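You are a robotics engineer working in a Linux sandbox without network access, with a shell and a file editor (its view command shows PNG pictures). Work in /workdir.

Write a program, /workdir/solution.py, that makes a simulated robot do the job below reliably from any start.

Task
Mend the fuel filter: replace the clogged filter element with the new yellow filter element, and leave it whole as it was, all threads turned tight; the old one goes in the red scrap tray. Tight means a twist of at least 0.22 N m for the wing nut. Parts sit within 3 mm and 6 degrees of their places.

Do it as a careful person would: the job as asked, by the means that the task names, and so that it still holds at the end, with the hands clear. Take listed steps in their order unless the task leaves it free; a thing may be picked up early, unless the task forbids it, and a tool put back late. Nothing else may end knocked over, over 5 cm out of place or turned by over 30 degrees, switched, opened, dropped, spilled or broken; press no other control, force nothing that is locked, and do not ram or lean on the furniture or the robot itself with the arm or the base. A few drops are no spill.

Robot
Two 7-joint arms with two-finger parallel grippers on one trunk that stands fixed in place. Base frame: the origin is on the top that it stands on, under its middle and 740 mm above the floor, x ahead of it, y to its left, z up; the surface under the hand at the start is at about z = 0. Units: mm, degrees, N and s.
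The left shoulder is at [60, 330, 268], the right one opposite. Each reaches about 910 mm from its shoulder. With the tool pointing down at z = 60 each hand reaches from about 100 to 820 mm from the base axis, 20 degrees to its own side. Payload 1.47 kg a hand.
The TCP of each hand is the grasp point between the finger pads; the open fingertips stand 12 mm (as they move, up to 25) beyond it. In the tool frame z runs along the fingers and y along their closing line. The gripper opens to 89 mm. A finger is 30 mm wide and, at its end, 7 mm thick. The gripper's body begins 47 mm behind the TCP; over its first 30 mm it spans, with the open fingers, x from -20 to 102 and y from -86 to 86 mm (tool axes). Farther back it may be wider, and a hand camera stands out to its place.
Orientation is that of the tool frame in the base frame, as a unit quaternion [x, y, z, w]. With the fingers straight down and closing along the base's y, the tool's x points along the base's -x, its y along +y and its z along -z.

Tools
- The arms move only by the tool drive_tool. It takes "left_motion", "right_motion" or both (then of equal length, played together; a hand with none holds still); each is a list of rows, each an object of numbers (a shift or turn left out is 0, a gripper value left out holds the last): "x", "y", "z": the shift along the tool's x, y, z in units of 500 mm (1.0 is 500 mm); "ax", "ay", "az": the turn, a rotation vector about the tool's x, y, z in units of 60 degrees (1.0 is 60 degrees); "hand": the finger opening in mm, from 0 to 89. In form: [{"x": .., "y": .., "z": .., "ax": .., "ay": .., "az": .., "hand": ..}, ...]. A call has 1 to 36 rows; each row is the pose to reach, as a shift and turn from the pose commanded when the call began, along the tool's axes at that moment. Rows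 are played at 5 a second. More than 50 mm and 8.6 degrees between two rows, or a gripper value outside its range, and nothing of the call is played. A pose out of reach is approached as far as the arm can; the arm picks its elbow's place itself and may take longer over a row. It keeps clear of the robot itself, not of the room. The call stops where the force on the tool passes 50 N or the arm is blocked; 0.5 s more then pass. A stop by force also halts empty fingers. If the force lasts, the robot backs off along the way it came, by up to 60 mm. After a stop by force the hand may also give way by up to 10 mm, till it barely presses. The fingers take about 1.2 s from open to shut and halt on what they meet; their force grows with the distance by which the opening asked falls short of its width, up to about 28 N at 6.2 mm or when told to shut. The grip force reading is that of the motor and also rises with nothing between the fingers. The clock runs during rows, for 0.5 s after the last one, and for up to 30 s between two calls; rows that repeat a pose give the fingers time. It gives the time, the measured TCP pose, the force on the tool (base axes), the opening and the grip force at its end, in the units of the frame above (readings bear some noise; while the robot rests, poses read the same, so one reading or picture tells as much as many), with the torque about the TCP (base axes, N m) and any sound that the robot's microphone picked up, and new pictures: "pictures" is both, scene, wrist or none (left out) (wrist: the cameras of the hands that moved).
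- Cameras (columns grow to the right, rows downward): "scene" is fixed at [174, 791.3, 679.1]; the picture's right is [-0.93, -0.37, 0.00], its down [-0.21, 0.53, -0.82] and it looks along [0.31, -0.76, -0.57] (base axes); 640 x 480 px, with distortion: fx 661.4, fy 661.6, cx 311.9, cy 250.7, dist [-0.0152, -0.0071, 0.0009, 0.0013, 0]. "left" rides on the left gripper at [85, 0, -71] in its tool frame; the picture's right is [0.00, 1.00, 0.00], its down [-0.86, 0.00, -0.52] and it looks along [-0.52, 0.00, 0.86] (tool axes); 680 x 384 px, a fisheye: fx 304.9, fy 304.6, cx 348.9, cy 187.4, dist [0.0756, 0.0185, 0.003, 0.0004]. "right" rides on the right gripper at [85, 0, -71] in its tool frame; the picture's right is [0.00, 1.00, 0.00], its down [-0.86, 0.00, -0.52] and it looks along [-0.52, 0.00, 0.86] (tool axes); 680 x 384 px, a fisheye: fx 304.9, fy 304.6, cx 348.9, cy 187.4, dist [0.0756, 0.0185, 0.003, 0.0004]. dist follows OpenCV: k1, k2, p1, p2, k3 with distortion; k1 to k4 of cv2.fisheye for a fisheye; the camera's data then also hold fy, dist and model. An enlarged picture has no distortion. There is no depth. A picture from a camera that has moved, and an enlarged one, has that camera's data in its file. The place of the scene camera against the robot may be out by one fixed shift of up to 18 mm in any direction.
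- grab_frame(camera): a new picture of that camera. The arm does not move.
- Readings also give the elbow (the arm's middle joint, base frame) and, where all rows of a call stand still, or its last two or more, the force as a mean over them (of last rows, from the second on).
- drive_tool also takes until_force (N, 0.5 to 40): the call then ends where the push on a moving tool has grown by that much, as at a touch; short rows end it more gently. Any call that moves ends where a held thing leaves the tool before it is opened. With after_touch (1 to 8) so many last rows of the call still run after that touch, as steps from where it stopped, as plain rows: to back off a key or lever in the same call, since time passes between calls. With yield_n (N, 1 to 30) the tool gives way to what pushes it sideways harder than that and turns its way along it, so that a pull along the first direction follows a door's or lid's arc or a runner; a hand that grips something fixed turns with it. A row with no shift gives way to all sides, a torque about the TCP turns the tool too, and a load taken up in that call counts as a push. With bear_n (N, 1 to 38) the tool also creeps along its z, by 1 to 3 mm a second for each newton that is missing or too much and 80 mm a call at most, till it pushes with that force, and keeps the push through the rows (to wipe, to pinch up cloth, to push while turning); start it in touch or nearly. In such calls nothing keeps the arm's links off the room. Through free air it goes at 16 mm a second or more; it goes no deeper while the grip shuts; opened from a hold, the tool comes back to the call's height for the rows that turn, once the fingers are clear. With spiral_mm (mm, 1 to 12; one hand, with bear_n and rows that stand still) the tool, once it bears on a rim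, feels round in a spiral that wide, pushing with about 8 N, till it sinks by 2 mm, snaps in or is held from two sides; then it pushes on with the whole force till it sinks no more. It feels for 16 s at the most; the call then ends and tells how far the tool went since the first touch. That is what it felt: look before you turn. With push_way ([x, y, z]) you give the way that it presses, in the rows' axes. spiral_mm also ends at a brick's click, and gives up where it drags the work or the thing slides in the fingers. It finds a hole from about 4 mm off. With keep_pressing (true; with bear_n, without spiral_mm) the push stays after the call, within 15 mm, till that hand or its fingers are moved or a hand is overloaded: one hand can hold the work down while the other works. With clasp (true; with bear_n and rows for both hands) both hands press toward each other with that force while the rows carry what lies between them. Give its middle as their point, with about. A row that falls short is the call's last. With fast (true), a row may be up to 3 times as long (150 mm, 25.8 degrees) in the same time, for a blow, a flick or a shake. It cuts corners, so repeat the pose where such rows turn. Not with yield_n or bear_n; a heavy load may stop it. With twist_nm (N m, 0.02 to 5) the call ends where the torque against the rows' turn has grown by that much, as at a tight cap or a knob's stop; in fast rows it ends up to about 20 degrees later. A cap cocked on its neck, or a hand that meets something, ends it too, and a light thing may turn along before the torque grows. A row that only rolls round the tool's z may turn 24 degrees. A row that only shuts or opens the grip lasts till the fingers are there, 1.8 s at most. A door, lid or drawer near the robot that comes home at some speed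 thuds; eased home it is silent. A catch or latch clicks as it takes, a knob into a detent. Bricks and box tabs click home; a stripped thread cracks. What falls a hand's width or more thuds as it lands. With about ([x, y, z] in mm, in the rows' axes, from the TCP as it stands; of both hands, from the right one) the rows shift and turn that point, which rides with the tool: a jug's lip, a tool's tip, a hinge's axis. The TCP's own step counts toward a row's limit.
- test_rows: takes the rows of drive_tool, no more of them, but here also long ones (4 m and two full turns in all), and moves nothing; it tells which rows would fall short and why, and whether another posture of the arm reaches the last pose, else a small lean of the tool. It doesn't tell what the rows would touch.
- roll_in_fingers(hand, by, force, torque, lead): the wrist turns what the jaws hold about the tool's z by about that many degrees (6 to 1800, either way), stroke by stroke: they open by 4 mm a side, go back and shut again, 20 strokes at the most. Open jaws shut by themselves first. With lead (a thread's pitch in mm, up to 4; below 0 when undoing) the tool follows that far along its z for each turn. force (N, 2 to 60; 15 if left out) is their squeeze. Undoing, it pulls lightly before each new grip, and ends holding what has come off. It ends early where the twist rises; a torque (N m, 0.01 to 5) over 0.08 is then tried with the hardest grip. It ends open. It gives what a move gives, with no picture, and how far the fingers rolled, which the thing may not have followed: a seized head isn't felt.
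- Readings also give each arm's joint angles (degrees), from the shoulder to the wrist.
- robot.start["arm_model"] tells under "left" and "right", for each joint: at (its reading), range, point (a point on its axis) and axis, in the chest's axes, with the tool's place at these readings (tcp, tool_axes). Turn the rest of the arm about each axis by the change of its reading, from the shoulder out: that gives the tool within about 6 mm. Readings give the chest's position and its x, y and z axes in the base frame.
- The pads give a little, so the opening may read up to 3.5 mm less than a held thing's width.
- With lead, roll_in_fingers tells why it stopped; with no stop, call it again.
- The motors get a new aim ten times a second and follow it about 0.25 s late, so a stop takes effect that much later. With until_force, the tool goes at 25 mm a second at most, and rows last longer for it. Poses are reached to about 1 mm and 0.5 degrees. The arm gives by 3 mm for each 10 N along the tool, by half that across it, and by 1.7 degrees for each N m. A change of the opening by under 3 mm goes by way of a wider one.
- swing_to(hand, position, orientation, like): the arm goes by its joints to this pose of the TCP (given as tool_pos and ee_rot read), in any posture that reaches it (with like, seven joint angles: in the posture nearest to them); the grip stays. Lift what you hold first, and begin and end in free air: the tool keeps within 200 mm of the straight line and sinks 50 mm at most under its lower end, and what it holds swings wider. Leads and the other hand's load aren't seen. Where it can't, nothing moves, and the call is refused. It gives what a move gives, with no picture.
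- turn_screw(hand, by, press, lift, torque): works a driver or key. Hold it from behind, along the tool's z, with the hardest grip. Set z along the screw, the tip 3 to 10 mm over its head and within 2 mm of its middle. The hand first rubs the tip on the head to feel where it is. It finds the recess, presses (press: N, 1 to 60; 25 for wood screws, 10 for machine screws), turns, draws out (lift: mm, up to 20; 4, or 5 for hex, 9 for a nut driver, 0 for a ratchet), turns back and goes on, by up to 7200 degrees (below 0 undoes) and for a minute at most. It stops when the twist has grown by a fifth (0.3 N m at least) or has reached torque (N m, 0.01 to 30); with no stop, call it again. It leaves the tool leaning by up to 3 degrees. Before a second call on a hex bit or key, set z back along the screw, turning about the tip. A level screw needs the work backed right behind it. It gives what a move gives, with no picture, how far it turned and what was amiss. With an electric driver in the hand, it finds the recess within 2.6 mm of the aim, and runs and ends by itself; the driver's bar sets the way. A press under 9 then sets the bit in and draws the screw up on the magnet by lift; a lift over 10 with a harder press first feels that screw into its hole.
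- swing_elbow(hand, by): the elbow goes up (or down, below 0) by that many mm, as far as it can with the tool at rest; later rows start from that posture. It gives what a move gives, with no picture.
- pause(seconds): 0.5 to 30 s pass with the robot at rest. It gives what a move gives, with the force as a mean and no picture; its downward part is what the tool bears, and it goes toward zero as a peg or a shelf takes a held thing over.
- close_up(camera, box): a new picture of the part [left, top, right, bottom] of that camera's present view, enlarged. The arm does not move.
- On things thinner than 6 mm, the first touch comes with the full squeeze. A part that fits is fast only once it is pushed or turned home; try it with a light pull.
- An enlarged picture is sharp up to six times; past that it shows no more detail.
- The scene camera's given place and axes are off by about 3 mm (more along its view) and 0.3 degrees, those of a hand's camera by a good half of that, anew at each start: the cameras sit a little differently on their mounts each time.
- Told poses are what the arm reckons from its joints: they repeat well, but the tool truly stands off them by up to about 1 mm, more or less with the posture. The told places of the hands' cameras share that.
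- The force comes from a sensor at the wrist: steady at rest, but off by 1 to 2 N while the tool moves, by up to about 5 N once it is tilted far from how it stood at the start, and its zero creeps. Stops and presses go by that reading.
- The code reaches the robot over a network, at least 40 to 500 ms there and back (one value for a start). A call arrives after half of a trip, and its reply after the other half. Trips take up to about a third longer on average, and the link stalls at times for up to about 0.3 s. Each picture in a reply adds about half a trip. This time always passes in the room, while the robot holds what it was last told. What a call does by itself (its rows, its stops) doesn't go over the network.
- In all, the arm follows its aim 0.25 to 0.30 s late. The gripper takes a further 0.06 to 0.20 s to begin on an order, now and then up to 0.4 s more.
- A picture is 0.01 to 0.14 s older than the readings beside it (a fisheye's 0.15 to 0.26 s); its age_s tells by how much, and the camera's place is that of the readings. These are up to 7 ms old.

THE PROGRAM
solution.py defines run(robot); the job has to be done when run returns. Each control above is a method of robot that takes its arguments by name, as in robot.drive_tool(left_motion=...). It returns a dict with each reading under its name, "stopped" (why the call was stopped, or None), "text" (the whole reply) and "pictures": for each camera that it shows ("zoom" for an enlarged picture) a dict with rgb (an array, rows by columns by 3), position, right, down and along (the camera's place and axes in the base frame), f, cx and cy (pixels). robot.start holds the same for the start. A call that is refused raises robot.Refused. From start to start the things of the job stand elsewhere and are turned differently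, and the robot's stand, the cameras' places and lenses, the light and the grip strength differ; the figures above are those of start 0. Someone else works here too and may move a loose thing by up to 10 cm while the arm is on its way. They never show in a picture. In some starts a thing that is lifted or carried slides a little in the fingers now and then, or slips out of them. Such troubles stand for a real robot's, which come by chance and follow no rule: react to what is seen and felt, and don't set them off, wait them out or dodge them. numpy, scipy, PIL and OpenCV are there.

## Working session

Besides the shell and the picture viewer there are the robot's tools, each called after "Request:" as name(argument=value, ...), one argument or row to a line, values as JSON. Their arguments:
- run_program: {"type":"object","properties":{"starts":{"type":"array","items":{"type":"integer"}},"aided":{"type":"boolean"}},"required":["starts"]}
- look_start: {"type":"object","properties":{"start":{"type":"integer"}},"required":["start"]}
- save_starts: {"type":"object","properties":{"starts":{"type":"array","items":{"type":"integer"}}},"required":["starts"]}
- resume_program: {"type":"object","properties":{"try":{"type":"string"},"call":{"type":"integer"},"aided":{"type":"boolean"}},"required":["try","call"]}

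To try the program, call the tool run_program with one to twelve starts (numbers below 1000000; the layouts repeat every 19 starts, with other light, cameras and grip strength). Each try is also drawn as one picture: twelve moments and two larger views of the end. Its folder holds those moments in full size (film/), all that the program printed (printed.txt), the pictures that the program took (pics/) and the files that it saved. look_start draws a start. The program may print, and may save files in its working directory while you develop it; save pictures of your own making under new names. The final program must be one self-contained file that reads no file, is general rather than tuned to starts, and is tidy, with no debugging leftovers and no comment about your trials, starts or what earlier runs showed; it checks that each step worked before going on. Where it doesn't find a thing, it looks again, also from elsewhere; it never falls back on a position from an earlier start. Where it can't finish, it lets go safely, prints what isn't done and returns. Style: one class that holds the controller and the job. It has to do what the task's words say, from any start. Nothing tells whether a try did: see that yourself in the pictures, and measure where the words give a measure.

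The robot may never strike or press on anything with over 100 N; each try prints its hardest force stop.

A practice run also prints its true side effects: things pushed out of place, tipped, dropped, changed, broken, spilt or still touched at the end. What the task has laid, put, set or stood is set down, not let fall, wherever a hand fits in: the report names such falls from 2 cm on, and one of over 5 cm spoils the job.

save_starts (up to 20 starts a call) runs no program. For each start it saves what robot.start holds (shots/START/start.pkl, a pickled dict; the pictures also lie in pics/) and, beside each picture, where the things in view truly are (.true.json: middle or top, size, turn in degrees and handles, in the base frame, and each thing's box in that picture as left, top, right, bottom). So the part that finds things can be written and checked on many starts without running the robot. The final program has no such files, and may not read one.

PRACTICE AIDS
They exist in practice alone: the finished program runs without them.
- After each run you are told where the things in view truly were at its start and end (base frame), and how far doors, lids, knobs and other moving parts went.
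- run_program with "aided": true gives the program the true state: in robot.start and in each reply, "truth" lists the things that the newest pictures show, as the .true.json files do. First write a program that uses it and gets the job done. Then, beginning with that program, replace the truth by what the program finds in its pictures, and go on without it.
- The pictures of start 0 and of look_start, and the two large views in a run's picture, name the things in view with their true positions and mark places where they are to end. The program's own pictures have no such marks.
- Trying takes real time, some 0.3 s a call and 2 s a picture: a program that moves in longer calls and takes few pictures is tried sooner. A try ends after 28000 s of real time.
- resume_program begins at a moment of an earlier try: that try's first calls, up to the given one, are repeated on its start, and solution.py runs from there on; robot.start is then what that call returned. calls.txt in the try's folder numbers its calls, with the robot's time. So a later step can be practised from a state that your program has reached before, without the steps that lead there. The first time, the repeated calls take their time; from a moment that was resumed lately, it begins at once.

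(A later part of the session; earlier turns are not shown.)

```bash
cd /workdir && cat src/c_job.py | head -520
```

```text
# ---------------------------------------------------------------- the robot at work

ARMS = {'right': dict(shoulder=(60, -330), yaws=(-285, 45), posture=[35, -15, 5, 105, 0, 95, -140],
                      lookouts=[(300, -140, 400, 0, 15), (320, 110, 400, 0, 15), (330, -100, 380, -180, 0)],
                      rest=(300, -300, 400, 0, 0)),
        'left': dict(shoulder=(60, 330), yaws=(-15, 285), posture=[55, -55, -30, 120, -25, 105, -145],
                     lookouts=[(300, 380, 400, 0, 15), (330, 250, 380, 180, 0)],
                     rest=(430, 560, 400, 0, 0))}
SURE = 0.17  # agreement of the edges from which a part counts as seen
CLEAR = 125  # height above all loose things; below it the hand moves only by feel
TOUCH = 4  # N
TIGHT = 0.35  # N m, with a margin over the 0.22 asked for


class FilterMender:
    """The two arms, what they know of the bench, and the job."""

    def __init__(self, robot):
        self.robot, self.reading = robot, robot.start
        self.setbacks = RuntimeError, robot.Refused
        self.right, self.left = self.arms = [SimpleNamespace(name=name, yaw=0.0, shift=np.zeros(3), tint=None, **traits)
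                                             for name, traits in ARMS.items()]
        for self.arm in self.arms:
            self.arm.aim = self.tool()
            self.arm.lens = make_view(robot.start['pictures'][self.arm.name], self.tool(), 89, self.arm.shift)
        self.filter = self.tray = self.bare = None
        self.wings = 0.0
        self.clutter = np.zeros(TABLE.shape[:2], bool)
        self.fixtures = {}
        self.places = {}
        self.held, self.in_hand, self.width = None, None, 89
        self.failed_grips = []

    # ------------------------------------------------------------ the job

    def run(self):
        steps = [('find the filter, the tray and the new element', self.survey),
                 ('measure the stud', self.measure_stud),
                 ('take off the wing nut', lambda: self.move(NUT, self.park)),
                 ('take off the canister', lambda: self.move(CANISTER, self.park)),
                 ('take off the spring plate', lambda: self.move(PLATE, self.park)),
                 ('put the clogged element in the tray', lambda: self.move(OLD, self.discard)),
                 ('fit the new element', lambda: self.move(NEW, self.mount)),
                 ('fit the spring plate', lambda: self.move(PLATE, self.mount)),
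                 ('fit the canister', lambda: self.move(CANISTER, self.mount)),
                 ('screw the wing nut on tight', lambda: self.move(NUT, self.screw_on)),
                 ('see that the clogged element is still in the tray', self.check_tray)]
        try:
            while steps:
                steps[0][1]()
                steps.pop(0)
            print('The filter is mended.')
        except self.setbacks as setback:
            print(f'Gave up: {setback}. Not done: {"; ".join(name for name, _ in steps)}.')
            self.recover()
        with contextlib.suppress(*self.setbacks):
            self.travel(self.arm.rest)

    def survey(self):
        views = []
        for self.arm in (self.left, self.right):
            self.swing_out()
            for opening in (0, 89):  # shut and open, the fingers hide different parts of the bench
                self.drive([{'hand': opening}])
                views.append(self.look())
        more = self.look_around()
        while not self.identify(views) and (view := next(more, None)):
            views.append(view)
        if self.filter is None or self.tray is None:
            raise RuntimeError('the filter or the tray is nowhere to be seen')
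        known = np.vstack([self.obstacles(), apply(self.tray, TRAY_BLOCK), POSTS])
        self.bare, seen = np.any([bare_and_seen(view, known) for view in views], axis=0)
        heights = clutter_heights(self.bare, seen)
        self.clutter, self.fixtures['clutter'] = distance_to(heights == 0) > 15, shell(heights)

    def identify(self, views):
        """Notes what the views show of the filter, the tray and the new element; tells whether they show all."""
        base = find_filter(views)
        if base is None:
            return False
        self.note_filter(base)
        trays = (find_tray(view, self.obstacles()) for view in reversed(views))
        tray = next((tray for tray in trays if tray is not None), None)
        element = find_standing(NEW, views, 0, apply(base, FITTINGS))
        if tray is not None:
            self.note_tray(tray)
        if element is not None:
            self.places[NEW.name] = element
        return tray is not None and element is not None

    def measure_stud(self):
        self.arm = self.right
        with contextlib.suppress(*self.setbacks):
            self.use(self.left)
            self.calibrate(((0, 270), (0, 215), (120, 215)))
        self.use(self.right)
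        self.calibrate(((0, 270), (0, 203), (-90, 203), (-179, 203), (-90, 240)))

    def calibrate(self, tour):
        """Measures the stud's axis and the true seat of the camera from views of the nut, each at a (yaw, z)."""
        nut, equations, sightings = self.places[NUT.name], [], []
        for yaw, z in tour:
            if not self.travel((*nut[:2, 3], z if sightings else 270, yaw, 0)):
                continue
            view = self.zoom(apply(nut, NUT.middle), 40)
            guesses = [nut @ pose(turn=spin * UP) for spin in range(0, 1 if sightings else 180, 15)]
            place, agreement = best_fit(NUT, guesses, [view], [3 * X, 3 * Y, 4 * ray_to(NUT, nut, view)], [5 * UP])
            if agreement > SURE:
                nut = depth_settled(NUT, place, view, self.places[NUT.name], UP)
                equations.append(np.c_[X, Y, -view.tool[:3, :3]])
                sightings.append(place[:3, 3] - UP * NUT_TIGHT)
        if len(sightings) < 3:
            raise RuntimeError('the wing nut does not show on the filter')
        solution = np.linalg.lstsq(np.vstack(equations), np.hstack(sightings), rcond=None)[0]
        self.arm.shift, self.wings = solution[2:], heading(nut[:, 0])
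        self.note_filter(pose((*solution[:2], 0), turn_of(self.filter)))

    def move(self, part, deliver):
        """Fetches a part and delivers it, starting over whenever it slips, tilts or is not where it should be."""
        for _ in range(14):
            fresh = part.name not in self.places
            if fresh:
                self.search(part)
            try:
                if not self.take(part, fresh):
                    self.rake(part)
                    continue
                self.lift(part)
                if abs(upright_pitch(self.in_hand)) < 12 and (self.arm is self.right or part is NEW):
                    return deliver(part)
                self.park(part)
            except self.setbacks as setback:
                print(f'Trying again: {setback}.')
                self.recover()
        raise RuntimeError(f'the {part.name} could not be brought to its place')

    def park(self, part):
        self.set_down(part, self.free_spots(part))

    def discard(self, part):
        for _ in range(3):
            if not self.follow_tray():
                break
        self.set_down(part, [apply(self.tray, (along, 0, TRAY_FLOOR)) for along in (0, 25, -25)])
        if not self.in_tray(part):
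            raise RuntimeError(f'the {part.name} is not in the tray')

    def check_tray(self):
        self.use(self.right)
        self.go_to((*self.places[OLD.name][:2, 3], 260, 0, 0))
        if not self.confirm(OLD):
            self.search(OLD)
        self.follow_tray()
        if not self.in_tray(OLD):
            self.move(OLD, self.discard)

    def mount(self, part, yaw=0):
        """Lowers the held part over the stud on to its seat and lets it go there."""
        self.go_to(self.over_stud(STUD_TOP + 25, yaw))
        self.regard()
        if abs(upright_pitch(self.in_hand)) >= 12:
            raise RuntimeError(f'the {part.name} has tilted in the fingers')
        self.glide(self.over_stud(STUD_TOP + 12, yaw))
        self.glide(self.over_stud(part.seat - 5, yaw), 3, until_force=TOUCH)
        # The nut's seat lies so close under the stud's end that only feeling round tells that it is there.
        if part is NUT:
            self.feel_round()
        for _ in range(3):
            if self.foot() > part.seat + 3:
                self.regard()
            if self.foot() > part.seat + 3:
                self.feel_round()
        if self.foot() > part.seat + 6:
            raise RuntimeError(f'the {part.name} does not go down on the stud')
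        self.release()
        self.check_seat(part, part.seat)

    def feel_round(self):
        self.drive([{}, {}], bear_n=8, spiral_mm=5)
        self.check_hold()

    def screw_on(self, nut):
        """Starts the nut so that its wings end as they were, runs it down and tightens it."""
        turn = self.wings + THREAD_TURN - heading((self.tool() @ self.in_hand)[:, 0]) + self.stance()[3]
        self.mount(nut, max(self.yaws(self.arm, turn, 180)))
        if not self.take(nut, True):
            raise RuntimeError('the wing nut cannot be gripped on the stud')
        idle = []
        for _ in range(20):
            idle.append(self.read('wrist_torque')[2])
            step = 15 if self.foot() > NUT_TIGHT + 2.5 else 5
            if self.turn_nut(np.clip(180 + self.stance()[3], 0, 180), step, twist_nm=0.15):
                break
            self.regrip(-180)
        for _ in range(40):
            if self.twist() - np.median(idle[-5:]) >= TIGHT:
                break
            self.turn_nut(2, 2)
        else:
            raise RuntimeError('the wing nut does not get tight')
        if self.foot() > NUT_TIGHT + 2:
            raise RuntimeError('the wing nut binds before it is home')
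        self.release()
        self.check_seat(nut, NUT_TIGHT)

    def unscrew(self):
        """Turns the held nut until a light pull lifts it off the stud."""
        for _ in range(20):
            self.turn_nut(-np.clip(-self.stance()[3], 0, 180), 15)
            if self.foot() > NUT.seat - 1.2:
                here = self.stance()
                if not self.glide(raised(here, 8), 1, until_force=TOUCH):
                    return
                self.glide(here)
            self.regrip(180)
        raise RuntimeError('the wing nut does not come off')

    def turn_nut(self, by, step, **guard):
        """Turns clockwise by so many degrees, following the thread; tells whether the twist stopped it."""
        sink = min(by / 360 * THREAD_PITCH, max(self.foot() - NUT_TIGHT, 0))
        stopped = self.drive(self.roll(by, step, sink), **guard)
        if stopped and 'asked' not in stopped:
            raise RuntimeError(f'turning the wing nut was stopped ({stopped})')
        return bool(stopped)

    def regrip(self, by):
        """Opens wider than the wings, rolls the wrist back and grips the nut again."""
        rows = self.roll(by, 22.5, 0)
        if self.drive([{'hand': 64}, *rows, {**rows[-1], 'hand': 0}]) or abs(self.opening() - self.width) > 8:
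            raise RuntimeError('the fingers missed the wing nut')

    # ------------------------------------------------------------ handling parts

    def take(self, part, fresh):
        """Shuts the fingers on a part after a last look at it; False if no grip has room and is in reach.

        A part that has only just been measured is gripped even if that look is in doubt.
        """
        stance = self.approach(part)
        if stance is None:
            return False
        self.drive([{'hand': opening_for(self.width)}])
        planned = self.places[part.name]
        if not self.confirm(part) and not fresh:
            raise RuntimeError(f'the {part.name} is not where it was')
        place = self.places.pop(part.name, planned)
        if self.off_axis(place) < 3:
            place[:2, 3] = self.filter[:2, 3]
        correction = place @ inv(planned)
        stance = np.r_[apply(correction, stance[:3]), stance[3] + heading(correction[:, 0]), stance[4]]
        self.failed_grips.append(stance)
        self.glide(np.r_[stance[:2], self.stance()[2], stance[3:]])
        if self.glide(stance, 5, until_force=TOUCH + 2) and self.stance()[2] > stance[2] + 2:
            raise RuntimeError(f'the fingers met something on the way to the {part.name}')
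        self.drive([{'hand': 0}])
        if abs(self.opening() - self.width) > 6:
            raise RuntimeError(f'the fingers missed the {part.name}')
        self.failed_grips.clear()
        self.held, self.in_hand = part, squared(part, inv(self.tool()) @ place)
        return True

    def approach(self, part):
        """Brings a hand above the best grip in reach, if possible one that holds the part upright; gives its stance."""
        arms = self.arms if lean(self.places[part.name]) < 25 else self.arms_at_hand()
        for upright, arm in itertools.product((True, False), arms):
            out_of_reach = []
            for _, stance, width, place in self.grips(part, arm, upright):
                if not any(alike(stance, other) for other in out_of_reach):
                    self.use(arm)
                    if self.travel(self.above(stance), stance, self.lifted(stance, lowest(part, place))):
                        self.places[part.name], self.width = place, width
                        return stance
                    out_of_reach.append(stance)
        return None

    def grips(self, part, arm, upright):
        """The grips with room for the hand, best first: (cost, stance, width, the part's place)."""
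        cloud, place, found = self.obstacles(), self.places[part.name], []
        for place in [place] + [flipped(part, place)] * int(part.reversible and lean(place) > 60):
            for (grip, line), pitch in itertools.product(closing_lines(part, place), PITCHES):
                for yaw in self.yaws(arm, line - 90, 180):
                    stance = grip_stance(part, place, grip, yaw, pitch)
                    if stance is None:
                        continue
                    needed = upright_pitch(inv(tool_pose(stance)) @ place)
                    if upright != (abs(needed) < 8):
                        continue
                    room = gap(tool_pose(stance), hand_boxes(opening_for(grip[2])), cloud)
                    lean_left = abs(needed - np.clip(needed, PITCHES[0], PITCHES[-1]))
                    unsuited = (grip is part.top_grip) != (lean(place) < 25)
                    failures = sum(alike(stance, other) for other in self.failed_grips)
                    if room > 1 and failures < 2:
                        cost = lean_left + 15 * unsuited + 10 * failures - 3 * min(room, 8) + strain(arm, stance)
                        found.append((cost, stance, grip[2], place))
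        return sorted(found, key=lambda option: option[0])

    def lift(self, part):
        if part is NUT and self.off_axis(self.tool() @ self.in_hand) < 4 and self.foot() > NUT_TIGHT - 4:
            self.unscrew()
        if self.glide(self.lifted(self.stance(), self.foot()), 5, until_force=15):
            raise RuntimeError(f'the {part.name} is caught')
        self.regard()

    def rake(self, part):
        """Draws a part that no hand can grip toward open space, with the shut fingertips on top of it."""
        place = self.places.pop(part.name)
        skin, cloud = apply(place, part.skin), self.obstacles()
        around = np.vstack([cloud, POSTS])
        around = cKDTree(around[around[:, 2] > skin[:, 2].min() + 2])
        way = max(ring(45, 0, 10)[:, :3], key=lambda way: sum(around.query(skin + way * share)[0].min()
                                                              for share in (0.3, 0.6, 1)))
        tips = np.r_[apply(place, part.middle)[:2], skin[:, 2].max()] - 0.15 * way
        for arm in self.arms_at_hand():
            options = []
            for yaw, pitch in itertools.product(self.yaws(arm, heading(way), 45), PITCHES):
                stance = np.r_[tips - fingertip(0) * tool_pose((0, 0, 0, yaw, pitch))[:3, 2], yaw, pitch]
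                room = gap(tool_pose(stance), hand_boxes(0), cloud)
                if room > -5:
                    askew = abs(np.sin(np.radians(yaw - heading(way))))
                    options.append((20 * askew + 0.3 * abs(pitch) - 3 * min(room, 8) + strain(arm, stance), stance))
            for _, stance in sorted(options, key=lambda option: option[0]):
                self.use(arm)
                if self.travel(self.above(stance), stance, stance + np.r_[way, 0, 0]):
                    self.drive([{'hand': 0}])
                    if self.glide(raised(stance, -15), 4, until_force=TOUCH) and self.stance()[2] < stance[2] + 10:
                        here = self.stance()
                        self.drive(self.rows(between(here, here + np.r_[way, 0, 0], 3, 1)), bear_n=5)
                    self.glide(self.above(self.stance()), 20)
                    self.failed_grips.clear()
                    return self.search(part, apply(place, part.middle) + 0.7 * way)
        raise RuntimeError(f'no hand can get at the {part.name}')

    def set_down(self, part, spots):
        """Stands the held part, as upright as the hand can, on the first spot in reach and looks where it is."""
        for _ in range(3):
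            before = self.in_hand
            stance = self.bring_over(spots)
            self.regard()
            if self.in_hand is before:
                break
        floor = lowest(part, tool_pose(stance) @ self.in_hand)
        touched = self.glide(raised(stance, -12), 4, until_force=TOUCH)
        if self.foot() > floor + 5:
            self.regard()
        if not touched or self.foot() > floor + 12:
            self.bare &= norm(TABLE[..., :2] - stance[:2], axis=2) > 60
            raise RuntimeError(f'the {part.name} did not touch down where it should')
        place = self.release()
        self.places[part.name] = self.settled(part, place)
        if lean(place) > 10 or not self.confirm(part):
            self.search(part, apply(place, part.middle))

    def bring_over(self, spots):
        """Carries the held part above a spot; gives the stance at which it will touch down."""
        cloud, needed = self.obstacles(), np.clip(upright_pitch(self.in_hand), PITCHES[0], PITCHES[-1])
        boxes = hand_boxes(opening_for(self.width))
        for pitch, spot in itertools.product(needed * np.array([1, 0.75, 0.3]), spots):
            stances = [self.stance_on(spot, yaw, pitch) for yaw in self.yaws(self.arm, 0, 30)]
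            stances = [stance for stance in stances if gap(tool_pose(stance), boxes, cloud) > 10]
            for stance in sorted(stances, key=lambda stance: strain(self.arm, stance))[:3]:
                if self.travel(raised(stance, CLEAR), stance):
                    return stance
        raise RuntimeError(f'there is no room to set the {self.held.name} down')

    def stance_on(self, spot, yaw, pitch):
        """The stance at which the held part, or else a fingertip, meets the surface at a spot."""
        tool = tool_pose((0, 0, 0, yaw, pitch))
        place = tool @ self.in_hand
        tips = apply(tool, [(side, 0, fingertip(self.width)) for side in (-15, 15)])
        depth = min(lowest(self.held, place), tips[:, 2].min() - 0.5)
        return np.r_[spot[:2] - apply(place, self.held.middle)[:2], spot[2] - depth, yaw, pitch]

    def over_stud(self, height, yaw):
        """The stance at which the held part stands on the stud's axis with its foot at this height."""
        pitch = upright_pitch(self.in_hand)
        foot = (tool_pose((0, 0, 0, yaw, pitch)) @ self.in_hand)[:3, 3]
        return np.r_[self.filter[:3, 3] + UP * height - foot, yaw, pitch]

    def lifted(self, stance, foot):
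        """The stance at which a part gripped with its foot at this height is clear of the stud or of loose things."""
        clear = STUD_TOP + 18 if self.off_axis(tool_pose(stance)) < 70 else CLEAR
        return raised(stance, max(clear - foot, 5))

    @staticmethod
    def above(stance):
        return raised(stance, max(CLEAR + 25 - stance[2], 70))

    def free_spots(self, part):
        """Spots on bare table, near the filter but away from all things and from the ways of the elements."""
        spots = np.array([spot for spot in block((190, -300, 0), (460, 270, 0), 30) if self.bare[cell_of(spot)]])
        ends = [self.tray] + [place for name, place in self.places.items() if name == NEW.name]
        ways = [np.linspace(self.filter[:3, 3], end[:3, 3], 15) for end in ends]
        cloud = np.vstack([self.obstacles(), apply(self.tray, TRAY_BLOCK), POSTS, *ways])
        room = cKDTree(cloud[:, :2]).query(spots[:, :2])[0] - part.radius
        costs = 0.15 * norm(spots - self.filter[:3, 3], axis=1) + 0.5 * np.maximum(250 - spots[:, 0], 0) - np.minimum(room, 90)
        return [spots[index] for index in np.argsort(costs) if room[index] > 25][:15]

    def release(self):
        """Opens the fingers and lifts them clear; gives the place at which the part was let go."""
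        place = self.tool() @ self.in_hand if self.held else None
        self.held = None
        self.drive([{'hand': max(opening_for(self.width), min(self.opening(), 89))}])
        self.glide(self.above(self.stance()), 20)
        return place

    def recover(self):
        """After a setback: sets down what is still held and frees the hand."""
        with contextlib.suppress(*self.setbacks):
            self.pause()
            if self.holding() and (self.foot() > STUD_TOP + 5 or self.off_axis(self.tool() @ self.in_hand) > 20):
                self.regard()
                self.park(self.held)
        with contextlib.suppress(*self.setbacks):
            if self.holding():
                self.glide(raised(self.stance(), -self.stance()[2]), 4, until_force=TOUCH)
        with contextlib.suppress(*self.setbacks):
            if self.held or self.stance()[2] < STUD_TOP + 50:
                self.release()

    # ------------------------------------------------------------ looking

    def look(self):
        self.pause()
        return self.view_of(self.robot.grab_frame(camera=self.arm.name)['pictures'][self.arm.name])

    def zoom(self, point, half):
        """An enlarged view of what lies within so many mm of a point."""
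        self.pause()
        lens = self.arm.lens
        point = apply(lens.tool @ inv(self.tool()), point)
        pixel, size = project(lens, point), half * lens.focal[0] / norm(point - lens.eye)
        box = np.clip([pixel - size, pixel + size], 0, lens.rgb.shape[1::-1]).astype(int)
        return self.view_of(self.robot.close_up(camera=self.arm.name, box=box.ravel().tolist())['pictures']['zoom'])

    def view_of(self, picture):
        view = make_view(picture, self.tool(), self.opening(), self.arm.shift)
        if self.arm.tint is None:
            self.arm.tint = table_tint(view)
        view.colours = colour_maps(view, self.arm.tint)
        return view

    def look_around(self):
        """Wide views: from above where the hand is, then from the lookouts."""
        here = self.stance()
        tour = [(self.arm, (*here[:2], max(here[2], 340), here[3], 0))]
        tour += [(arm, stance) for arm in self.arms_at_hand() for stance in arm.lookouts]
        for arm, stance in tour:
            self.use(arm)
            if self.travel(stance):
                yield self.look()

    def confirm(self, part):
        """Measures a part again where it is thought to be, and forgets that place if it is not there."""
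        expected = self.places.pop(part.name)
        view = self.zoom(apply(expected, part.middle), part.size / 2 + 15)
        turns = [5 * UP] if part.wing or lean(expected) > 25 else []
        place, agreement = fit(part, expected, [view], [4 * X, 4 * Y, 2 * ray_to(part, expected, view)], turns)
        place = depth_settled(part, place, view, expected, UP)
        if agreement > SURE and abs(place[2, 3] - expected[2, 3]) < 2 and has_colour(part, place, [view]):
            self.places[part.name] = place
        return part.name in self.places

    def check_seat(self, part, height):
        """Checks from above that a part sits on the stud with its foot at this height."""
        spins = range(0, 180, 15) if part.wing else [0]
        guesses = [self.filter @ pose(UP * height, spin * UP) for spin in spins]
        view = self.zoom(apply(guesses[0], part.middle), part.size / 2 + 15)
        place, agreement = best_fit(part, guesses, [view], [X, Y, 3 * UP], [5 * UP] * bool(part.wing))
        place = depth_settled(part, place, view, guesses[0], X + Y)
        if agreement < SURE or abs(place[2, 3] - height) > 4 or self.off_axis(place) > 4:
            raise RuntimeError(f'the {part.name} does not sit in its place')
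        self.places[part.name] = pose(guesses[0][:3, 3], turn_of(place))

    def regard(self):
        """Looks at the held part and notes if it has slid or tilted in the fingers."""
        part, tool = self.held, self.tool()
        expected, (across, between_pads, along) = tool @ self.in_hand, tool[:3, :3].T
        view = self.zoom(apply(expected, part.middle), part.size * 0.6 + 5)
        guesses = [pose(-slide * UP) @ expected for slide in (0, 10, 25)]
        place, agreement = best_fit(part, guesses, [view], [2 * across, between_pads, 4 * along], [4 * between_pads])
        place = depth_settled(part, place, view, expected, X + Y)
        change = inv(expected) @ place
        if agreement > SURE and (norm(apply(change, part.middle) - part.middle) > 2.5 or lean(change) > 6):
            self.in_hand = squared(part, inv(tool) @ place)

    def follow_tray(self):
        """Looks for the tray, first from above where it was; tells whether it has been moved."""
        self.go_to((*self.tray[:2, 3], 300, 0, 0))
        for view in self.look_around():
            hiding = [apply(view.tool @ self.in_hand, self.held.skin)] if self.held else []
            hiding += [apply(self.places[part.name], part.skin) for part in PARTS if part.name in self.places]
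            tray = find_tray(view, np.vstack(hiding))
            if tray is not None:
                moved = norm(tray[:3, 3] - self.tray[:3, 3]) > 15
                self.note_tray(tray)
                return moved
        raise RuntimeError('the tray is nowhere to be seen')

    def search(self, part, *hints):
        """Finds a part that may lie in any way: at the hints first, then wherever its colour shows."""
        self.places.pop(part.name, None)
        self.drive([{'hand': 89}])
        near_stud = self.off_axis(self.tool()) < 60
        stud = [apply(self.filter, UP * (part.seat + part.height / 2 + part.size / 5))]
        corners = apply(self.filter, [(x, y, BASE_TOP + part.size / 4) for x in (-55, 55) for y in (-45, 45)])
        last = self.stance()[:2]
        patches = (point for view in self.look_around() for point in self.patches(part, view, last))
        tried = []
        for point in itertools.chain(hints, stud * int(near_stud), patches, stud, corners):
            if all(norm(point - other) > 25 for other in tried):
                tried.append(point)
                place = self.examine(part, point)
                if place is not None:
                    self.places[part.name] = self.settled(part, place)
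                    return
        raise RuntimeError(f'the {part.name} is nowhere to be seen')

    def patches(self, part, view, near):
```

```bash
cd /workdir && sed -n 520,742p src/c_job.py
```

```text
    def patches(self, part, view, near):
        """Where the view shows the part's colour on nothing that is known; strong and near patches first."""
        fixed = {'brass': FITTINGS, 'dark': BASE_PLATE}.get(part.colour, np.empty((0, 3)))
        others = [apply(self.filter, fixed), self.fixtures['clutter'][self.fixtures['clutter'][:, 2] > 50]]
        others += [apply(self.places[other.name], other.skin) for other in PARTS if other.name in self.places]
        found = blobs(part, view, part.size / 3, np.vstack(others))
        found.sort(key=lambda blob: (150 + norm(blob[1][:2] - near)) / blob[0])
        return [point for _, point in found if not self.clutter[cell_of(point)]][:3]

    def examine(self, part, point):
        """The place of the part if it lies near the point, judged from two sides; else None."""
        views = []
        for stance, eye in self.vantages(part, point)[:25]:
            if all(unit(eye - point) @ unit(view.eye - point) < 0.93 for view in views) and self.travel(stance):
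                views.append(self.zoom(point, part.size / 2 + 35))
                if len(views) == 2:
                    break
        place = recognise(part, views, point) if len(views) == 2 else None
        if place is None:
            return None
        others = [apply(self.places[other.name], other.middle) for other in PARTS if other.name in self.places]
        middle = apply(place, part.middle)
        return None if self.clutter[cell_of(middle)] or any(norm(middle - other) < 15 for other in others) else place

    def vantages(self, part, point):
        """Stances, each with its camera's place, that give a view of the point; the handiest first."""
        lens, here, cloud = self.arm.lens, self.stance(), self.obstacles()
        in_the_way = cKDTree(np.vstack([cloud, POSTS]))
        inward = unit(np.array(self.arm.lookouts[0][:2]) - point[:2])
        options = []
        for away, rise, yaw in itertools.product((0, 90, 180), (170, 260), self.yaws(self.arm, 0, 45)):
            stance = np.r_[point[:2] + away * inward, point[2] + rise, yaw, 0]
            to_lens = lens.tool @ inv(tool_pose(stance))
            eye = apply(inv(to_lens), lens.eye)
            if shows(lens, apply(to_lens, point + 20 * np.array([X, Y, -X, -Y]))).all() and self.room(stance, cloud) > 20:
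                ray = np.linspace(point + unit(eye - point) * (part.size / 2 + 10), eye, 25)
                hidden = in_the_way.query(ray)[0].min() < 12
                options.append((away + rise + abs(yaw - here[3]) / 2 + 200 * hidden, stance, eye))
        return [option[1:] for option in sorted(options, key=lambda option: option[0])]

    # ------------------------------------------------------------ what is known of the bench

    def note_filter(self, base):
        """Notes where the filter stands while it is still whole."""
        self.filter, self.fixtures['filter'] = base, apply(base, FILTER_BODY)
        for part, foot in ((OLD, OLD.seat), (PLATE, PLATE.seat), (CANISTER, CANISTER.seat), (NUT, NUT_TIGHT)):
            self.places[part.name] = pose(base[:3, 3] + UP * foot, UP * self.wings)

    def note_tray(self, tray):
        self.tray, self.fixtures['tray'] = tray, apply(tray, TRAY_WALLS)

    def obstacles(self):
        parts = [apply(self.places[part.name], part.skin) for part in PARTS if part.name in self.places]
        return np.vstack([np.empty((0, 3)), *self.fixtures.values(), *parts])

    def off_axis(self, place):
        return norm(place[:2, 3] - self.filter[:2, 3])

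    def in_tray(self, part):
        middle = apply(inv(self.tray) @ self.places[part.name], part.middle)
        return (abs(middle[:2]) < TRAY_HALF - 20).all()

    def settled(self, part, place):
        """A measured place, made upright and put on the surface beneath where it is nearly so."""
        if lean(place) < 10:
            place = nudged(part, place, np.r_[0, 0, 0, np.degrees(np.cross(place[:3, 2], UP))])
        floor, middle = 0, apply(place, part.middle)
        for frame, half, top in ((self.tray, TRAY_HALF, TRAY_FLOOR), (self.filter, BASE_HALF, BASE_TOP)):
            if (abs(apply(inv(frame), middle)[:2]) < half).all():
                floor = top
        height = lowest(part, place) - floor
        return pose(-height * UP) @ place if height < 6 else place

    # ------------------------------------------------------------ moving

    def use(self, arm):
        """Makes an arm the working one, with the other out of its way."""
        if arm is not self.arm:
            self.go_to(self.arm.rest)
            self.arm = arm

    def arms_at_hand(self):
        """The arms that may take over, the working one first."""
        return [self.arm] + [arm for arm in self.arms if arm is not self.arm and not self.held]

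    def swing_out(self):
        """Brings the working arm to its first lookout, in a posture with room to turn the wrist."""
        stance = self.arm.lookouts[0]
        orientation = Rotation.from_matrix(tool_pose(stance)[:3, :3]).as_quat()
        try:
            self.reading = self.robot.swing_to(hand=self.arm.name, position=list(stance[:3]),
                                               orientation=orientation.tolist(), like=self.arm.posture)
            self.arm.aim = self.tool()
        except self.robot.Refused:
            self.go_to(stance)

    def go_to(self, goal):
        if not self.travel(goal):
            raise RuntimeError(f'the {self.arm.name} arm has no way to {np.round(goal[:3]).tolist()}')

    def travel(self, goal, *onward):
        """Goes to the goal over all things, if it and the onward stances are in reach; tells whether they are."""
        start, goal, cloud = self.stance(), np.array(goal, float), self.obstacles()
        for detour in (False, True):
            for z in np.arange(max(min(start[2], goal[2]), CLEAR + 25), 480, 20):
                first, last = (raised(end, max(z - end[2], 0)) for end in (start, goal))
                via = [np.r_[self.arm.lookouts[0][:2], z, end[3:]] for end in (first, last)] * detour
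                way = [first, *via, last]
                passed = [first] + [stance for a, b in zip(way, way[1:]) for stance in between(a, b, 25, 15)]
                if all(self.room(stance, cloud) > 15 for stance in passed):
                    break
            else:
                continue
            if self.reaches(*way, goal, *onward):
                for stance in (*way, goal):
                    self.cruise(stance)
                return True
        return False

    def cruise(self, goal):
        """Glides through free air, where the measured pose can correct the reckoning of the commanded one."""
        if norm(goal - self.stance()) > 1:
            self.glide(goal)
            error = inv(self.arm.aim) @ self.tool()
            self.arm.aim = self.arm.aim @ pose(0.4 * error[:3, 3], 0.4 * turn_of(error))

    def room(self, stance, cloud):
        tool = tool_pose(stance)
        carried = gap(tool @ self.in_hand, self.held.box, cloud) if self.held else np.inf
        return min(gap(tool, hand_boxes(89), cloud), carried)

    def reaches(self, *stances):
        way = [self.stance(), *stances]
        rows = self.rows([stance for a, b in zip(way, way[1:]) for stance in between(a, b, 1000, 45)])
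        return 'every row is in reach' in self.robot.test_rows(**{f'{self.arm.name}_motion': rows})['text']

    @staticmethod
    def yaws(arm, first, step):
        low, high = arm.yaws
        return np.arange(low + (first - low) % step, high + 1, step)

    def glide(self, goal, shift=40, **guard):
        """Goes straight to a stance in rows of so many mm; tells whether the guard ended the move at a touch."""
        stances, misses = between(self.stance(), goal, shift, 7.5), 0
        while stances:
            batch, stances = stances[:22], stances[22:]
            stopped = self.drive(self.rows(batch), **guard)
            self.check_hold()
            if stopped and 'asked' in stopped:
                return True
            if norm(self.tool()[:3, 3] - batch[-1][:3]) > 8:
                stances, misses = between(self.stance(), goal, shift, 7.5), misses + 1
            if stopped or misses > 2:
                raise RuntimeError(f'the {self.arm.name} arm stopped short ({stopped or "out of reach"})')
        return False

    def rows(self, stances):
        rows, turn = [], np.zeros(3)
        for stance in stances:
            step = inv(self.arm.aim) @ tool_pose(stance)
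            short = turn_of(step)
            turn = min(short, short - 360 * unit(short), key=lambda option: norm(option - turn))
            rows.append(dict(zip(('x', 'y', 'z', 'ax', 'ay', 'az'), np.r_[step[:3, 3] / 500, turn / 60].tolist())))
        return rows

    @staticmethod
    def roll(by, step, sink):
        """Rows that turn the tool about its z in steps of so many degrees while it sinks along it."""
        shares = np.linspace(0, 1, max(int(np.ceil(abs(by) / step)), 1) + 1)[1:]
        return [{'az': float(share * by / 60), 'z': float(share * sink / 500)} for share in shares]

    def drive(self, rows, **options):
        """Plays rows and keeps reckoning of the commanded pose; gives the reason for a stop, or None."""
        arm, last = self.arm, rows[-1]
        self.reading = self.robot.drive_tool(**{f'{arm.name}_motion': rows}, **options)
        shift, turn = np.reshape([last.get(key, 0) for key in ('x', 'y', 'z', 'ax', 'ay', 'az')], (2, 3))
        arm.aim = arm.aim @ pose(500 * shift, 60 * turn)
        if self.reading['stopped'] or 'bear_n' in options or norm((arm.aim - self.tool())[:3, 3]) > 5:
            arm.aim = self.tool()
        arm.yaw -= 30 * turn[2]  # half the roll tells which way round a half turn went
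        arm.yaw = self.stance()[3]
        return self.reading['stopped']

    def pause(self):
        self.reading = self.robot.pause(seconds=0.5)

    # ------------------------------------------------------------ readings

    def read(self, name):
        return self.reading[f'{self.arm.name}_{name}']

    def tool(self):
        return pose(self.read('tool_pos'), Rotation.from_quat(self.read('ee_rot')).as_rotvec(degrees=True))

    def stance(self):
        aim, yaw = self.arm.aim, self.arm.yaw
        return np.r_[aim[:3, 3], yaw + wrap(heading(aim[:, 1]) - 90 - yaw), np.degrees(np.arctan2(aim[2, 0], -aim[2, 2]))]

    def opening(self):
        return self.read('gripper_width')

    def holding(self):
        return self.held is not None and self.opening() > 0.8

    def check_hold(self):
        if self.held and not self.holding():
            raise RuntimeError(f'the {self.held.name} slipped out of the fingers')

    def foot(self):
        """The height of the held part's lowest point."""
        return lowest(self.held, self.tool() @ self.in_hand)

    def twist(self):
        """The torque against clockwise turning, as a mean of some readings at rest."""
        torques = []
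        for _ in range(3):
            self.pause()
            torques.append(self.read('wrist_torque')[2])
        return np.mean(torques)


def run(robot):
    FilterMender(robot).run()
```

```bash
cd /workdir && cat src/a_geom.py
```

```text
"""Mends the fuel filter: takes it apart, swaps the element and puts it together again.

The hand cameras find each part by its colour and measure it by laying its contours on the edges in
enlarged pictures. Every part is looked at before it is gripped, in the fingers and after it is let
go; one that has moved or fallen is searched for, stood up if need be and fetched again.
Units are mm, degrees and N; poses are 4 x 4 matrices in the base frame.
"""
import contextlib
import itertools
from types import SimpleNamespace

import cv2
import numpy as np
from numpy.linalg import inv, norm
from scipy import ndimage
from scipy.spatial import cKDTree
from scipy.spatial.transform import Rotation

X, Y, UP = np.eye(3)


# ---------------------------------------------------------------- poses

def pose(position=(0, 0, 0), turn=(0, 0, 0)):
    """The pose with this position and this rotation vector."""
    matrix = np.eye(4)
    matrix[:3, :3] = Rotation.from_rotvec(np.array(turn, float), degrees=True).as_matrix()
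    matrix[:3, 3] = position
    return matrix


def turn_of(matrix):
    return Rotation.from_matrix(matrix[:3, :3]).as_rotvec(degrees=True)


def apply(matrix, points):
    return np.asarray(points, float) @ matrix[:3, :3].T + matrix[:3, 3]


def unit(vectors):
    return vectors / np.maximum(norm(vectors, axis=-1, keepdims=True), 1e-9)


def heading(vector):
    return np.degrees(np.arctan2(vector[1], vector[0]))


def lean(place):
    """The angle between a part's axis and the vertical."""
    return np.degrees(np.arccos(np.clip(place[2, 2], -1, 1)))


def wrap(angle):
    return (angle + 180) % 360 - 180


def tool_pose(stance):
    """A stance is (x, y, z, yaw, pitch): pitch 0 points down, more pitch lifts the camera's side."""
    return pose(stance[:3], UP * stance[3]) @ pose(turn=Y * (180 + stance[4]))


def raised(stance, by):
    return np.add(stance, (0, 0, by, 0, 0))


def between(start, goal, shift, turn):
    """Stances from after the start up to the goal, at most this shift and turn apart."""
    change = np.subtract(goal, start)
    count = max(1, int(np.ceil(max(norm(change[:3]) / shift, norm(change[3:]) / turn))))
    return list(np.linspace(start, goal, count + 1)[1:])


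def upright_pitch(grip):
    """The tool's pitch at which a part with this pose in the tool frame stands upright."""
    return wrap(np.degrees(np.arctan2(grip[0, 2], -grip[2, 2])) - 70) + 70


# ---------------------------------------------------------------- shapes

def revolved(name, colour, profile, painted, wing=None, **handling):
    """A part turned from a closed (radius, height) profile, perhaps with two flat wings along its x.

    painted is the span of heights over which it has its colour.
    """
    profile = np.array(profile, float)
    radius, height = np.vstack([profile, wing or profile]).max(axis=0)
    size = np.hypot(2 * radius, height)
    part = SimpleNamespace(name=name, colour=colour, profile=profile, wing=wing, radius=radius, height=height,
                           size=size, middle=UP * height / 2, sections=[section(profile)],
                           box=np.array([[[-radius, -radius, 0], [radius, radius, height]]]), **handling)
    creases = [ring(r, z, size / 55) for r, z in profile]
    skin = [ring(r, z, size / 24)[:, :3] for a, b in zip(profile, profile[1:])
            for r, z in np.linspace(a, b, int(norm(b - a) * 24 / size) + 2)]
    if wing:
        part.sections.append(section(np.array(wing)))
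        face = np.argwhere(part.sections[1][::10, ::10]) * 2.0 - 1
        for side, y in itertools.product((-1, 1), (-WING_HALF, WING_HALF)):
            corners = [np.array([side * r, y, z]) for r, z in wing]
            creases += [line(a, b, size / 55) for a, b in zip(corners, corners[1:])]
            creases += [line(c, c * (1, 0, 1), size / 55) for c in corners[1:-1]]
            skin += [np.c_[side * face[:, 1], np.full(len(face), y), face[:, 0]], corners]
    part.creases, part.skin = np.vstack(creases), np.vstack(skin)
    part.paint = part.skin[(part.skin[:, 2] >= painted[0]) & (part.skin[:, 2] <= painted[1])]
    return part


def section(polygon):
    """A polygon, shrunk a little, as a grid of 0.2 mm cells that begins at -1 mm."""
    grid = np.zeros((1000, 300), np.uint8)
    cv2.fillPoly(grid, [np.round((polygon + 1) * 5).astype(np.int32)], 1)
    return cv2.erode(grid, np.ones((5, 5), np.uint8)) > 0


def ring(radius, z, spacing):
    """Rows of a point and its tangent along a circle."""
    angles = np.linspace(0, 2 * np.pi, max(int(2 * np.pi * radius / spacing), 28), endpoint=False)
    cos, sin = np.cos(angles), np.sin(angles)
    return np.c_[radius * cos, radius * sin, z + 0 * cos, -sin, cos, 0 * cos]


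def line(a, b, spacing):
    """Rows of a point and its tangent along a straight edge."""
    count = max(int(round(norm(b - a) / spacing)), 1)
    points = a + np.outer((np.arange(count) + 0.5) / count, b - a)
    return np.c_[points, np.tile(unit(b - a), (count, 1))]


def block(low, high, spacing=7):
    """Points that fill a box."""
    return np.array(list(itertools.product(*(np.linspace(a, b, int(np.ceil((b - a) / spacing)) + 1)
                                             for a, b in zip(low, high)))))


def column(radius, low, high, spacing=7):
    """Points on the wall of an upright cylinder."""
    return np.vstack([ring(radius, z, spacing)[:, :3] for z in np.linspace(low, high, int((high - low) / spacing) + 2)])


def inside(part, points):
    def cells(r, z):
        return np.clip((z + 1) * 5 + 0.5, 0, 999).astype(int), np.clip((r + 1) * 5 + 0.5, 0, 299).astype(int)

    x, y, z = np.moveaxis(points, -1, 0)
    hit = part.sections[0][cells(np.hypot(x, y), z)]
    if part.wing:
        hit |= part.sections[1][cells(abs(x), z)] & (abs(y) < WING_HALF - 0.3)
    return hit


def in_sight(part, points, eye):
    """Which points of a part its own body does not hide from the eye (both in the part's frame)."""
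    steps = np.linspace(0.5, part.size * 0.8, 45)[:, None, None]
    return ~inside(part, points + steps * unit(eye - points)).any(axis=0)


def contours(part, eye):
    """The creases and outlines that show from the eye, as rows of a point and its tangent."""
    edges = [part.creases]
    for (r0, z0), (r1, z1) in zip(part.profile, part.profile[1:]):
        if z1 - z0 <= 2:
            continue
        cosine = (r0 + (r0 - r1) / (z1 - z0) * (z0 - eye[2])) / max(norm(eye[:2]), 1e-6)
        for side in (-1, 1) if abs(cosine) < 1 else ():
            angle = np.arctan2(eye[1], eye[0]) + side * np.arccos(cosine)
            out = np.array([np.cos(angle), np.sin(angle), 0])
            edges.append(line(out * r0 + UP * z0, out * r1 + UP * z1, part.size / 55))
    edges = np.vstack(edges)
    return edges[in_sight(part, edges[:, :3], eye)]


def lowest(part, place):
    return apply(place, part.skin)[:, 2].min()


def flipped(part, place):
    return place @ pose(UP * part.height, X * 180)


def fingertip(opening):
    """How far the fingertips stand beyond the TCP."""
    return np.sqrt(55.0 ** 2 - (opening / 2 - 9) ** 2) - 30


def finger_boxes(opening):
    """The fingers and their links as (low, high) corners in the tool frame."""
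    tip, pad = fingertip(opening), opening / 2
    one = np.array([[[-15, pad, tip - 11], [15, pad + 7, tip]],
                    [[-15, pad, tip - 42], [15, pad + 15, tip - 11]],
                    [[-20, pad, -77], [20, pad + 42, tip - 42]]])
    return np.vstack([one, np.sort(one * (1, -1, 1), axis=1)])


def hand_boxes(opening):
    """The fingers, the palm, the gripper's body, the camera and the room that the wrist needs."""
    return np.vstack([finger_boxes(opening), [[[-22, -55, -77], [24, 55, -47]], [[-34, -62, -195], [34, 62, -77]],
                                              [[30, -16, -135], [108, 16, -64]], [[-120, -120, -310], [120, 120, -195]]]])


def gap(frame, boxes, cloud):
    """The least distance from boxes in a frame to a cloud of points; below 0 where they reach the table."""
    middles, halves = boxes.mean(axis=1), (boxes[:, 1] - boxes[:, 0]) / 2
    bottom = (apply(frame, middles)[:, 2] - halves @ abs(frame[2, :3])).min()
    if bottom < 0:
        return -np.inf
    near = cloud[(cloud[:, 2] > bottom - 40) & (abs(cloud[:, :2] - frame[:2, 3]).max(axis=1) < 350)]
    beyond = abs(apply(inv(frame), near)[:, None] - middles) - halves
    return (norm(np.maximum(beyond, 0), axis=2) + np.minimum(beyond.max(axis=2), 0)).min(initial=40)


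# A grip is (height of the contact on the part's axis, fingertips' reach beyond it, width between the pads).
# top_grip is the one to fit a part with, side_grip the one to stand it up with; seat is the height of its foot.
WING_HALF = 2.2
NUT = revolved('wing nut', 'brass', [(4.5, 0), (9.5, 0), (9.5, 12.3), (4.5, 12.3)], (0, 22),
               wing=[(9.3, 1.2), (18.2, 4.7), (25, 12.3), (24.2, 20.4), (18.2, 21.5), (9.3, 12.3)],
               top_grip=(6, 4, 19), side_grip=(14, 6, 49), seat=174, reversible=False)
CANISTER = revolved('canister', 'green', [(33, 0), (36, 0), (36, 93.4), (35, 96.8), (32, 100.4), (14, 102), (14, 115),
                                          (13, 116), (4.5, 116), (4.5, 100)], (0, 116),
                    top_grip=(80, 10, 72), side_grip=(72, 12, 72), seat=50, reversible=False)
PLATE = revolved('spring plate', 'brass', [(4.8, 0), (20.9, 0), (20.9, 2.8), (9.3, 2.8), (9.9, 15.9), (8.3, 15.9),
                                           (4.8, 2.8)], (0, 2.8),
                 top_grip=(10, 5, 20), side_grip=(1.2, 7, 41.5), seat=130, reversible=False)
OLD, NEW = (revolved(name, colour, [(9.5, 0), (27.9, 0), (27.9, 4.2), (27.9, 67.8), (27.9, 72), (9.5, 72)], (4, 68),
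                     top_grip=(62, 9, 56), side_grip=(50, 14, 56), seat=58, reversible=True)
            for name, colour in (('clogged element', 'dark'), ('new element', 'brass')))
PARTS = (NUT, CANISTER, PLATE, OLD, NEW)

STUD_TOP, NUT_TIGHT, THREAD_PITCH = 177, 166, 1.25
THREAD_TURN = 2189  # degrees from where the nut first bites to where it is tight
BASE_HALF, BASE_TOP = np.array([80, 61]), 10
BASE_PLATE = block((*-BASE_HALF, BASE_TOP), (*BASE_HALF, BASE_TOP))
FITTINGS = np.vstack([block((54, -11, 18), (83, 11, 39)), block((-83, -11, 18), (-54, 11, 39))])
FILTER_BODY = np.vstack([BASE_PLATE, FITTINGS, block((-56, -15, 14), (56, 15, 44)), column(42, 12, 58),
                         column(7, 58, 126), column(4, 126, STUD_TOP)]
                        + [column(8, 12, 18) + (x, y, 0) for x in (-68, 68) for y in (-50, 50)])
TRAY_HALF, TRAY_FLOOR, TRAY_TOP = np.array([85, 65]), 4, 35
TRAY_BLOCK = block((*-TRAY_HALF, 7), (*TRAY_HALF, TRAY_TOP))
TRAY_WALLS = TRAY_BLOCK[(abs(TRAY_BLOCK[:, :2]) > TRAY_HALF - 8).any(axis=1)]
POST_FEET = np.array([(0, 0, 0), (60, 330, 0), (60, -330, 0)])
POSTS = np.vstack([np.vstack([column(64, 0, 12, 12), column(50, 12, 320, 12)]) + foot for foot in POST_FEET])


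# ---------------------------------------------------------------- measuring in pictures

def make_view(picture, tool, opening, shift):
    """A picture with its camera's place, corrected by a shift in the tool frame."""
    return SimpleNamespace(rgb=picture['rgb'], eye=picture['position'] + tool[:3, :3] @ shift,
                           axes=np.array([picture['right'], picture['down'], picture['along']], float),
                           focal=np.array([picture['f'], picture.get('fy', picture['f'])]),
                           centre=np.array([picture['cx'], picture['cy']]),
                           fisheye=picture['dist'] if picture.get('model') == 'fisheye' else None,
                           tool=tool, opening=opening, gradients={}, colours=None)


def project(view, points):
    local = (points - view.eye) @ view.axes.T
    if view.fisheye is None:
        return local[..., :2] / np.maximum(local[..., 2:], 1) * view.focal + view.centre
    off_axis = np.hypot(local[..., :1], local[..., 1:2]) + 1e-9
    angle = np.minimum(np.arctan2(off_axis, local[..., 2:]), 1.6)
    bent = angle * np.polyval([*view.fisheye[3::-1], 1], angle ** 2)
    return local[..., :2] / off_axis * bent * view.focal + view.centre


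def sample(image, pixels):
    """The image at these pixels, 0 outside it."""
    grid = pixels.reshape(-1, pixels.shape[-2], 2).astype(np.float32)
    values = cv2.remap(image, grid[..., 0], grid[..., 1], cv2.INTER_LINEAR)
    return values.reshape(pixels.shape[:-1] + image.shape[2:])


def shows(view, points):
    """Which points lie within the picture and not behind a finger."""
    pixels = project(view, points)
    within = ((pixels > 2) & (pixels < np.array(view.rgb.shape[1::-1]) - 3)).all(axis=-1)
    start = apply(inv(view.tool), points)[:, None, None]
    boxes = finger_boxes(view.opening) + [[-0.7], [0.7]]
    crossings = (boxes - start) / (apply(inv(view.tool), view.eye) - start + 1e-9)
    enter, leave = crossings.min(axis=2).max(axis=-1), crossings.max(axis=2).min(axis=-1)
    return within & ~((enter < leave) & (leave > 0) & (enter < 1)).any(axis=1)


def outline(part, place, view):
    """The contour points of a part that show in a view, with their pixels and their normals there."""
    edges = contours(part, apply(inv(place), view.eye))
    edges = edges[shows(view, apply(place, edges[:, :3]))]
    points = apply(place, edges[:, :3])
    pixels = project(view, points)
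    tangents = project(view, apply(place, edges[:, :3] + 0.1 * edges[:, 3:])) - pixels
    return points, pixels, unit(tangents) @ [[0, 1], [-1, 0]]


def gradients(view, blur):
    """Colour gradients along the columns and rows, in units of the picture's grain."""
    if blur not in view.gradients:
        image = cv2.GaussianBlur(np.sqrt(view.rgb.astype(np.float32) + 4), (0, 0), blur)
        both = [cv2.Sobel(image, cv2.CV_32F, *order) for order in ((1, 0), (0, 1))]
        grain = np.quantile(norm(np.dstack(both)[::4, ::4], axis=2), 0.35) + 0.1 / blur
        view.gradients[blur] = [gradient / np.float32(grain) for gradient in both]
    return view.gradients[blur]


def edge_profiles(view, pixels, normals, step, reach=40):
    """For each contour point, how well an edge of its direction shows at each step along its normal."""
    along = pixels[:, None] + normals[:, None] * (np.arange(-reach, reach + 1) * step)[:, None]
    gx, gy = (sample(g, along) for g in gradients(view, 1.0 if step < 0.8 else 1.6 if step < 2 else 2.6))
    nx, ny = normals[:, 0, None, None], normals[:, 1, None, None]
    across, aside = ((gx * nx + gy * ny) ** 2).sum(axis=2), ((gx * ny - gy * nx) ** 2).sum(axis=2)
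    strength = np.sqrt(across) / (np.sqrt(across) + 4) * np.clip(1 - 5 * aside / (across + 1e-6), 0, 1)
    peaks = strength * (across >= ndimage.maximum_filter1d(across, 3, axis=1)) * (across > 2)
    padded = np.pad(peaks, ((0, 0), (6, 6)))
    weights = np.exp(-0.5 * (np.arange(-6, 7) / 2.2) ** 2)
    return np.max([weight * padded[:, i:i + 2 * reach + 1] for i, weight in enumerate(weights)], axis=0)


def nudged(part, place, change):
    """A part's place after a shift and a turn about its middle, both in base axes."""
    middle = apply(place, part.middle)
    return pose(middle + change[:3], change[3:]) @ pose(-middle) @ place


def fit(part, place, views, shifts, turns=(), rounds=4):
    """Lays a part's contours on the edges in the views.

    shifts and turns are the likely errors of the place, as vectors in base axes.
    Gives the place and how much better than by chance the edges agree there (0 to 1).
    """
    random = np.random.default_rng(0)
    freedoms = np.array([np.r_[v, 0, 0, 0] for v in shifts] + [np.r_[0, 0, 0, v] for v in turns])
    amounts, spread, agreement = np.zeros(len(freedoms)), np.eye(len(freedoms)), 0.0
    for _ in range(rounds):
        now = nudged(part, place, amounts @ freedoms)
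        profiles, slopes = [], []
        for view in views:
            points, pixels, normals = outline(part, now, view)
            if len(points) < 30:
                return place, 0.0
            motions = [f[:3] + np.cross(np.radians(f[3:]), points - apply(now, part.middle)) for f in freedoms]
            slope = 100 * np.array([((project(view, points + m / 100) - pixels) * normals).sum(axis=1) for m in motions])
            step = max(np.sqrt(((spread @ slope) ** 2).sum(axis=0).mean()) / 12, 0.6, view.focal[0] * 0.0003 * len(views))
            profiles.append(edge_profiles(view, pixels, normals, step))
            slopes.append(slope / step)
        profiles, slopes = np.vstack(profiles), np.hstack(slopes)
        chance = profiles.mean(axis=1, keepdims=True)
        table = ((profiles - chance) / (1 - chance)).astype(np.float32).ravel()
        middle = profiles.shape[1] // 2
        rows = np.arange(len(profiles)) * profiles.shape[1] + middle
        best, scatter = np.zeros(len(freedoms)), spread
        for count in (100 * len(freedoms) ** 2, 400, 300, 200, 200):
            trials = np.vstack([best, best + random.standard_normal((count, len(freedoms))) @ scatter])
            scores = table[rows + np.clip(np.rint(trials @ slopes), -middle, middle).astype(int)].mean(axis=1)
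            order = np.argsort(0.002 * ((amounts + trials) ** 2).sum(axis=1) - scores)
            best, agreement = trials[order[0]], scores[order[0]]
            scatter = np.linalg.cholesky(np.cov(trials[order[:25]].T) + 0.001 * spread.T @ spread).T
        amounts = amounts + best
        spread = np.linalg.cholesky(inv(slopes @ slopes.T / len(profiles) / 16 + inv(spread.T @ spread))).T
    return nudged(part, place, amounts @ freedoms), float(agreement)


def best_fit(part, places, views, shifts, turns=()):
    return max((fit(part, place, views, shifts, turns) for place in places), key=lambda result: result[1])


def ray_to(part, place, view):
    return unit(apply(place, part.middle) - view.eye)


def depth_settled(part, place, view, expected, axes):
    """One view leaves the distance in doubt: slides a place along its ray to agree with the expected one on these axes."""
    ray = ray_to(part, place, view)
    miss = apply(expected, part.middle) - apply(place, part.middle)
    return pose(ray * np.clip((miss * axes) @ ray / ((ray * axes) @ ray + 1e-3), -6, 6)) @ place


def own_turns(part, place, tilt, spin):
    """Likely turns of a part about its own axes; only the wings show a spin."""
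    return [tilt * place[:3, 0], tilt * place[:3, 1]] + [spin * place[:3, 2]] * bool(part.wing)
```

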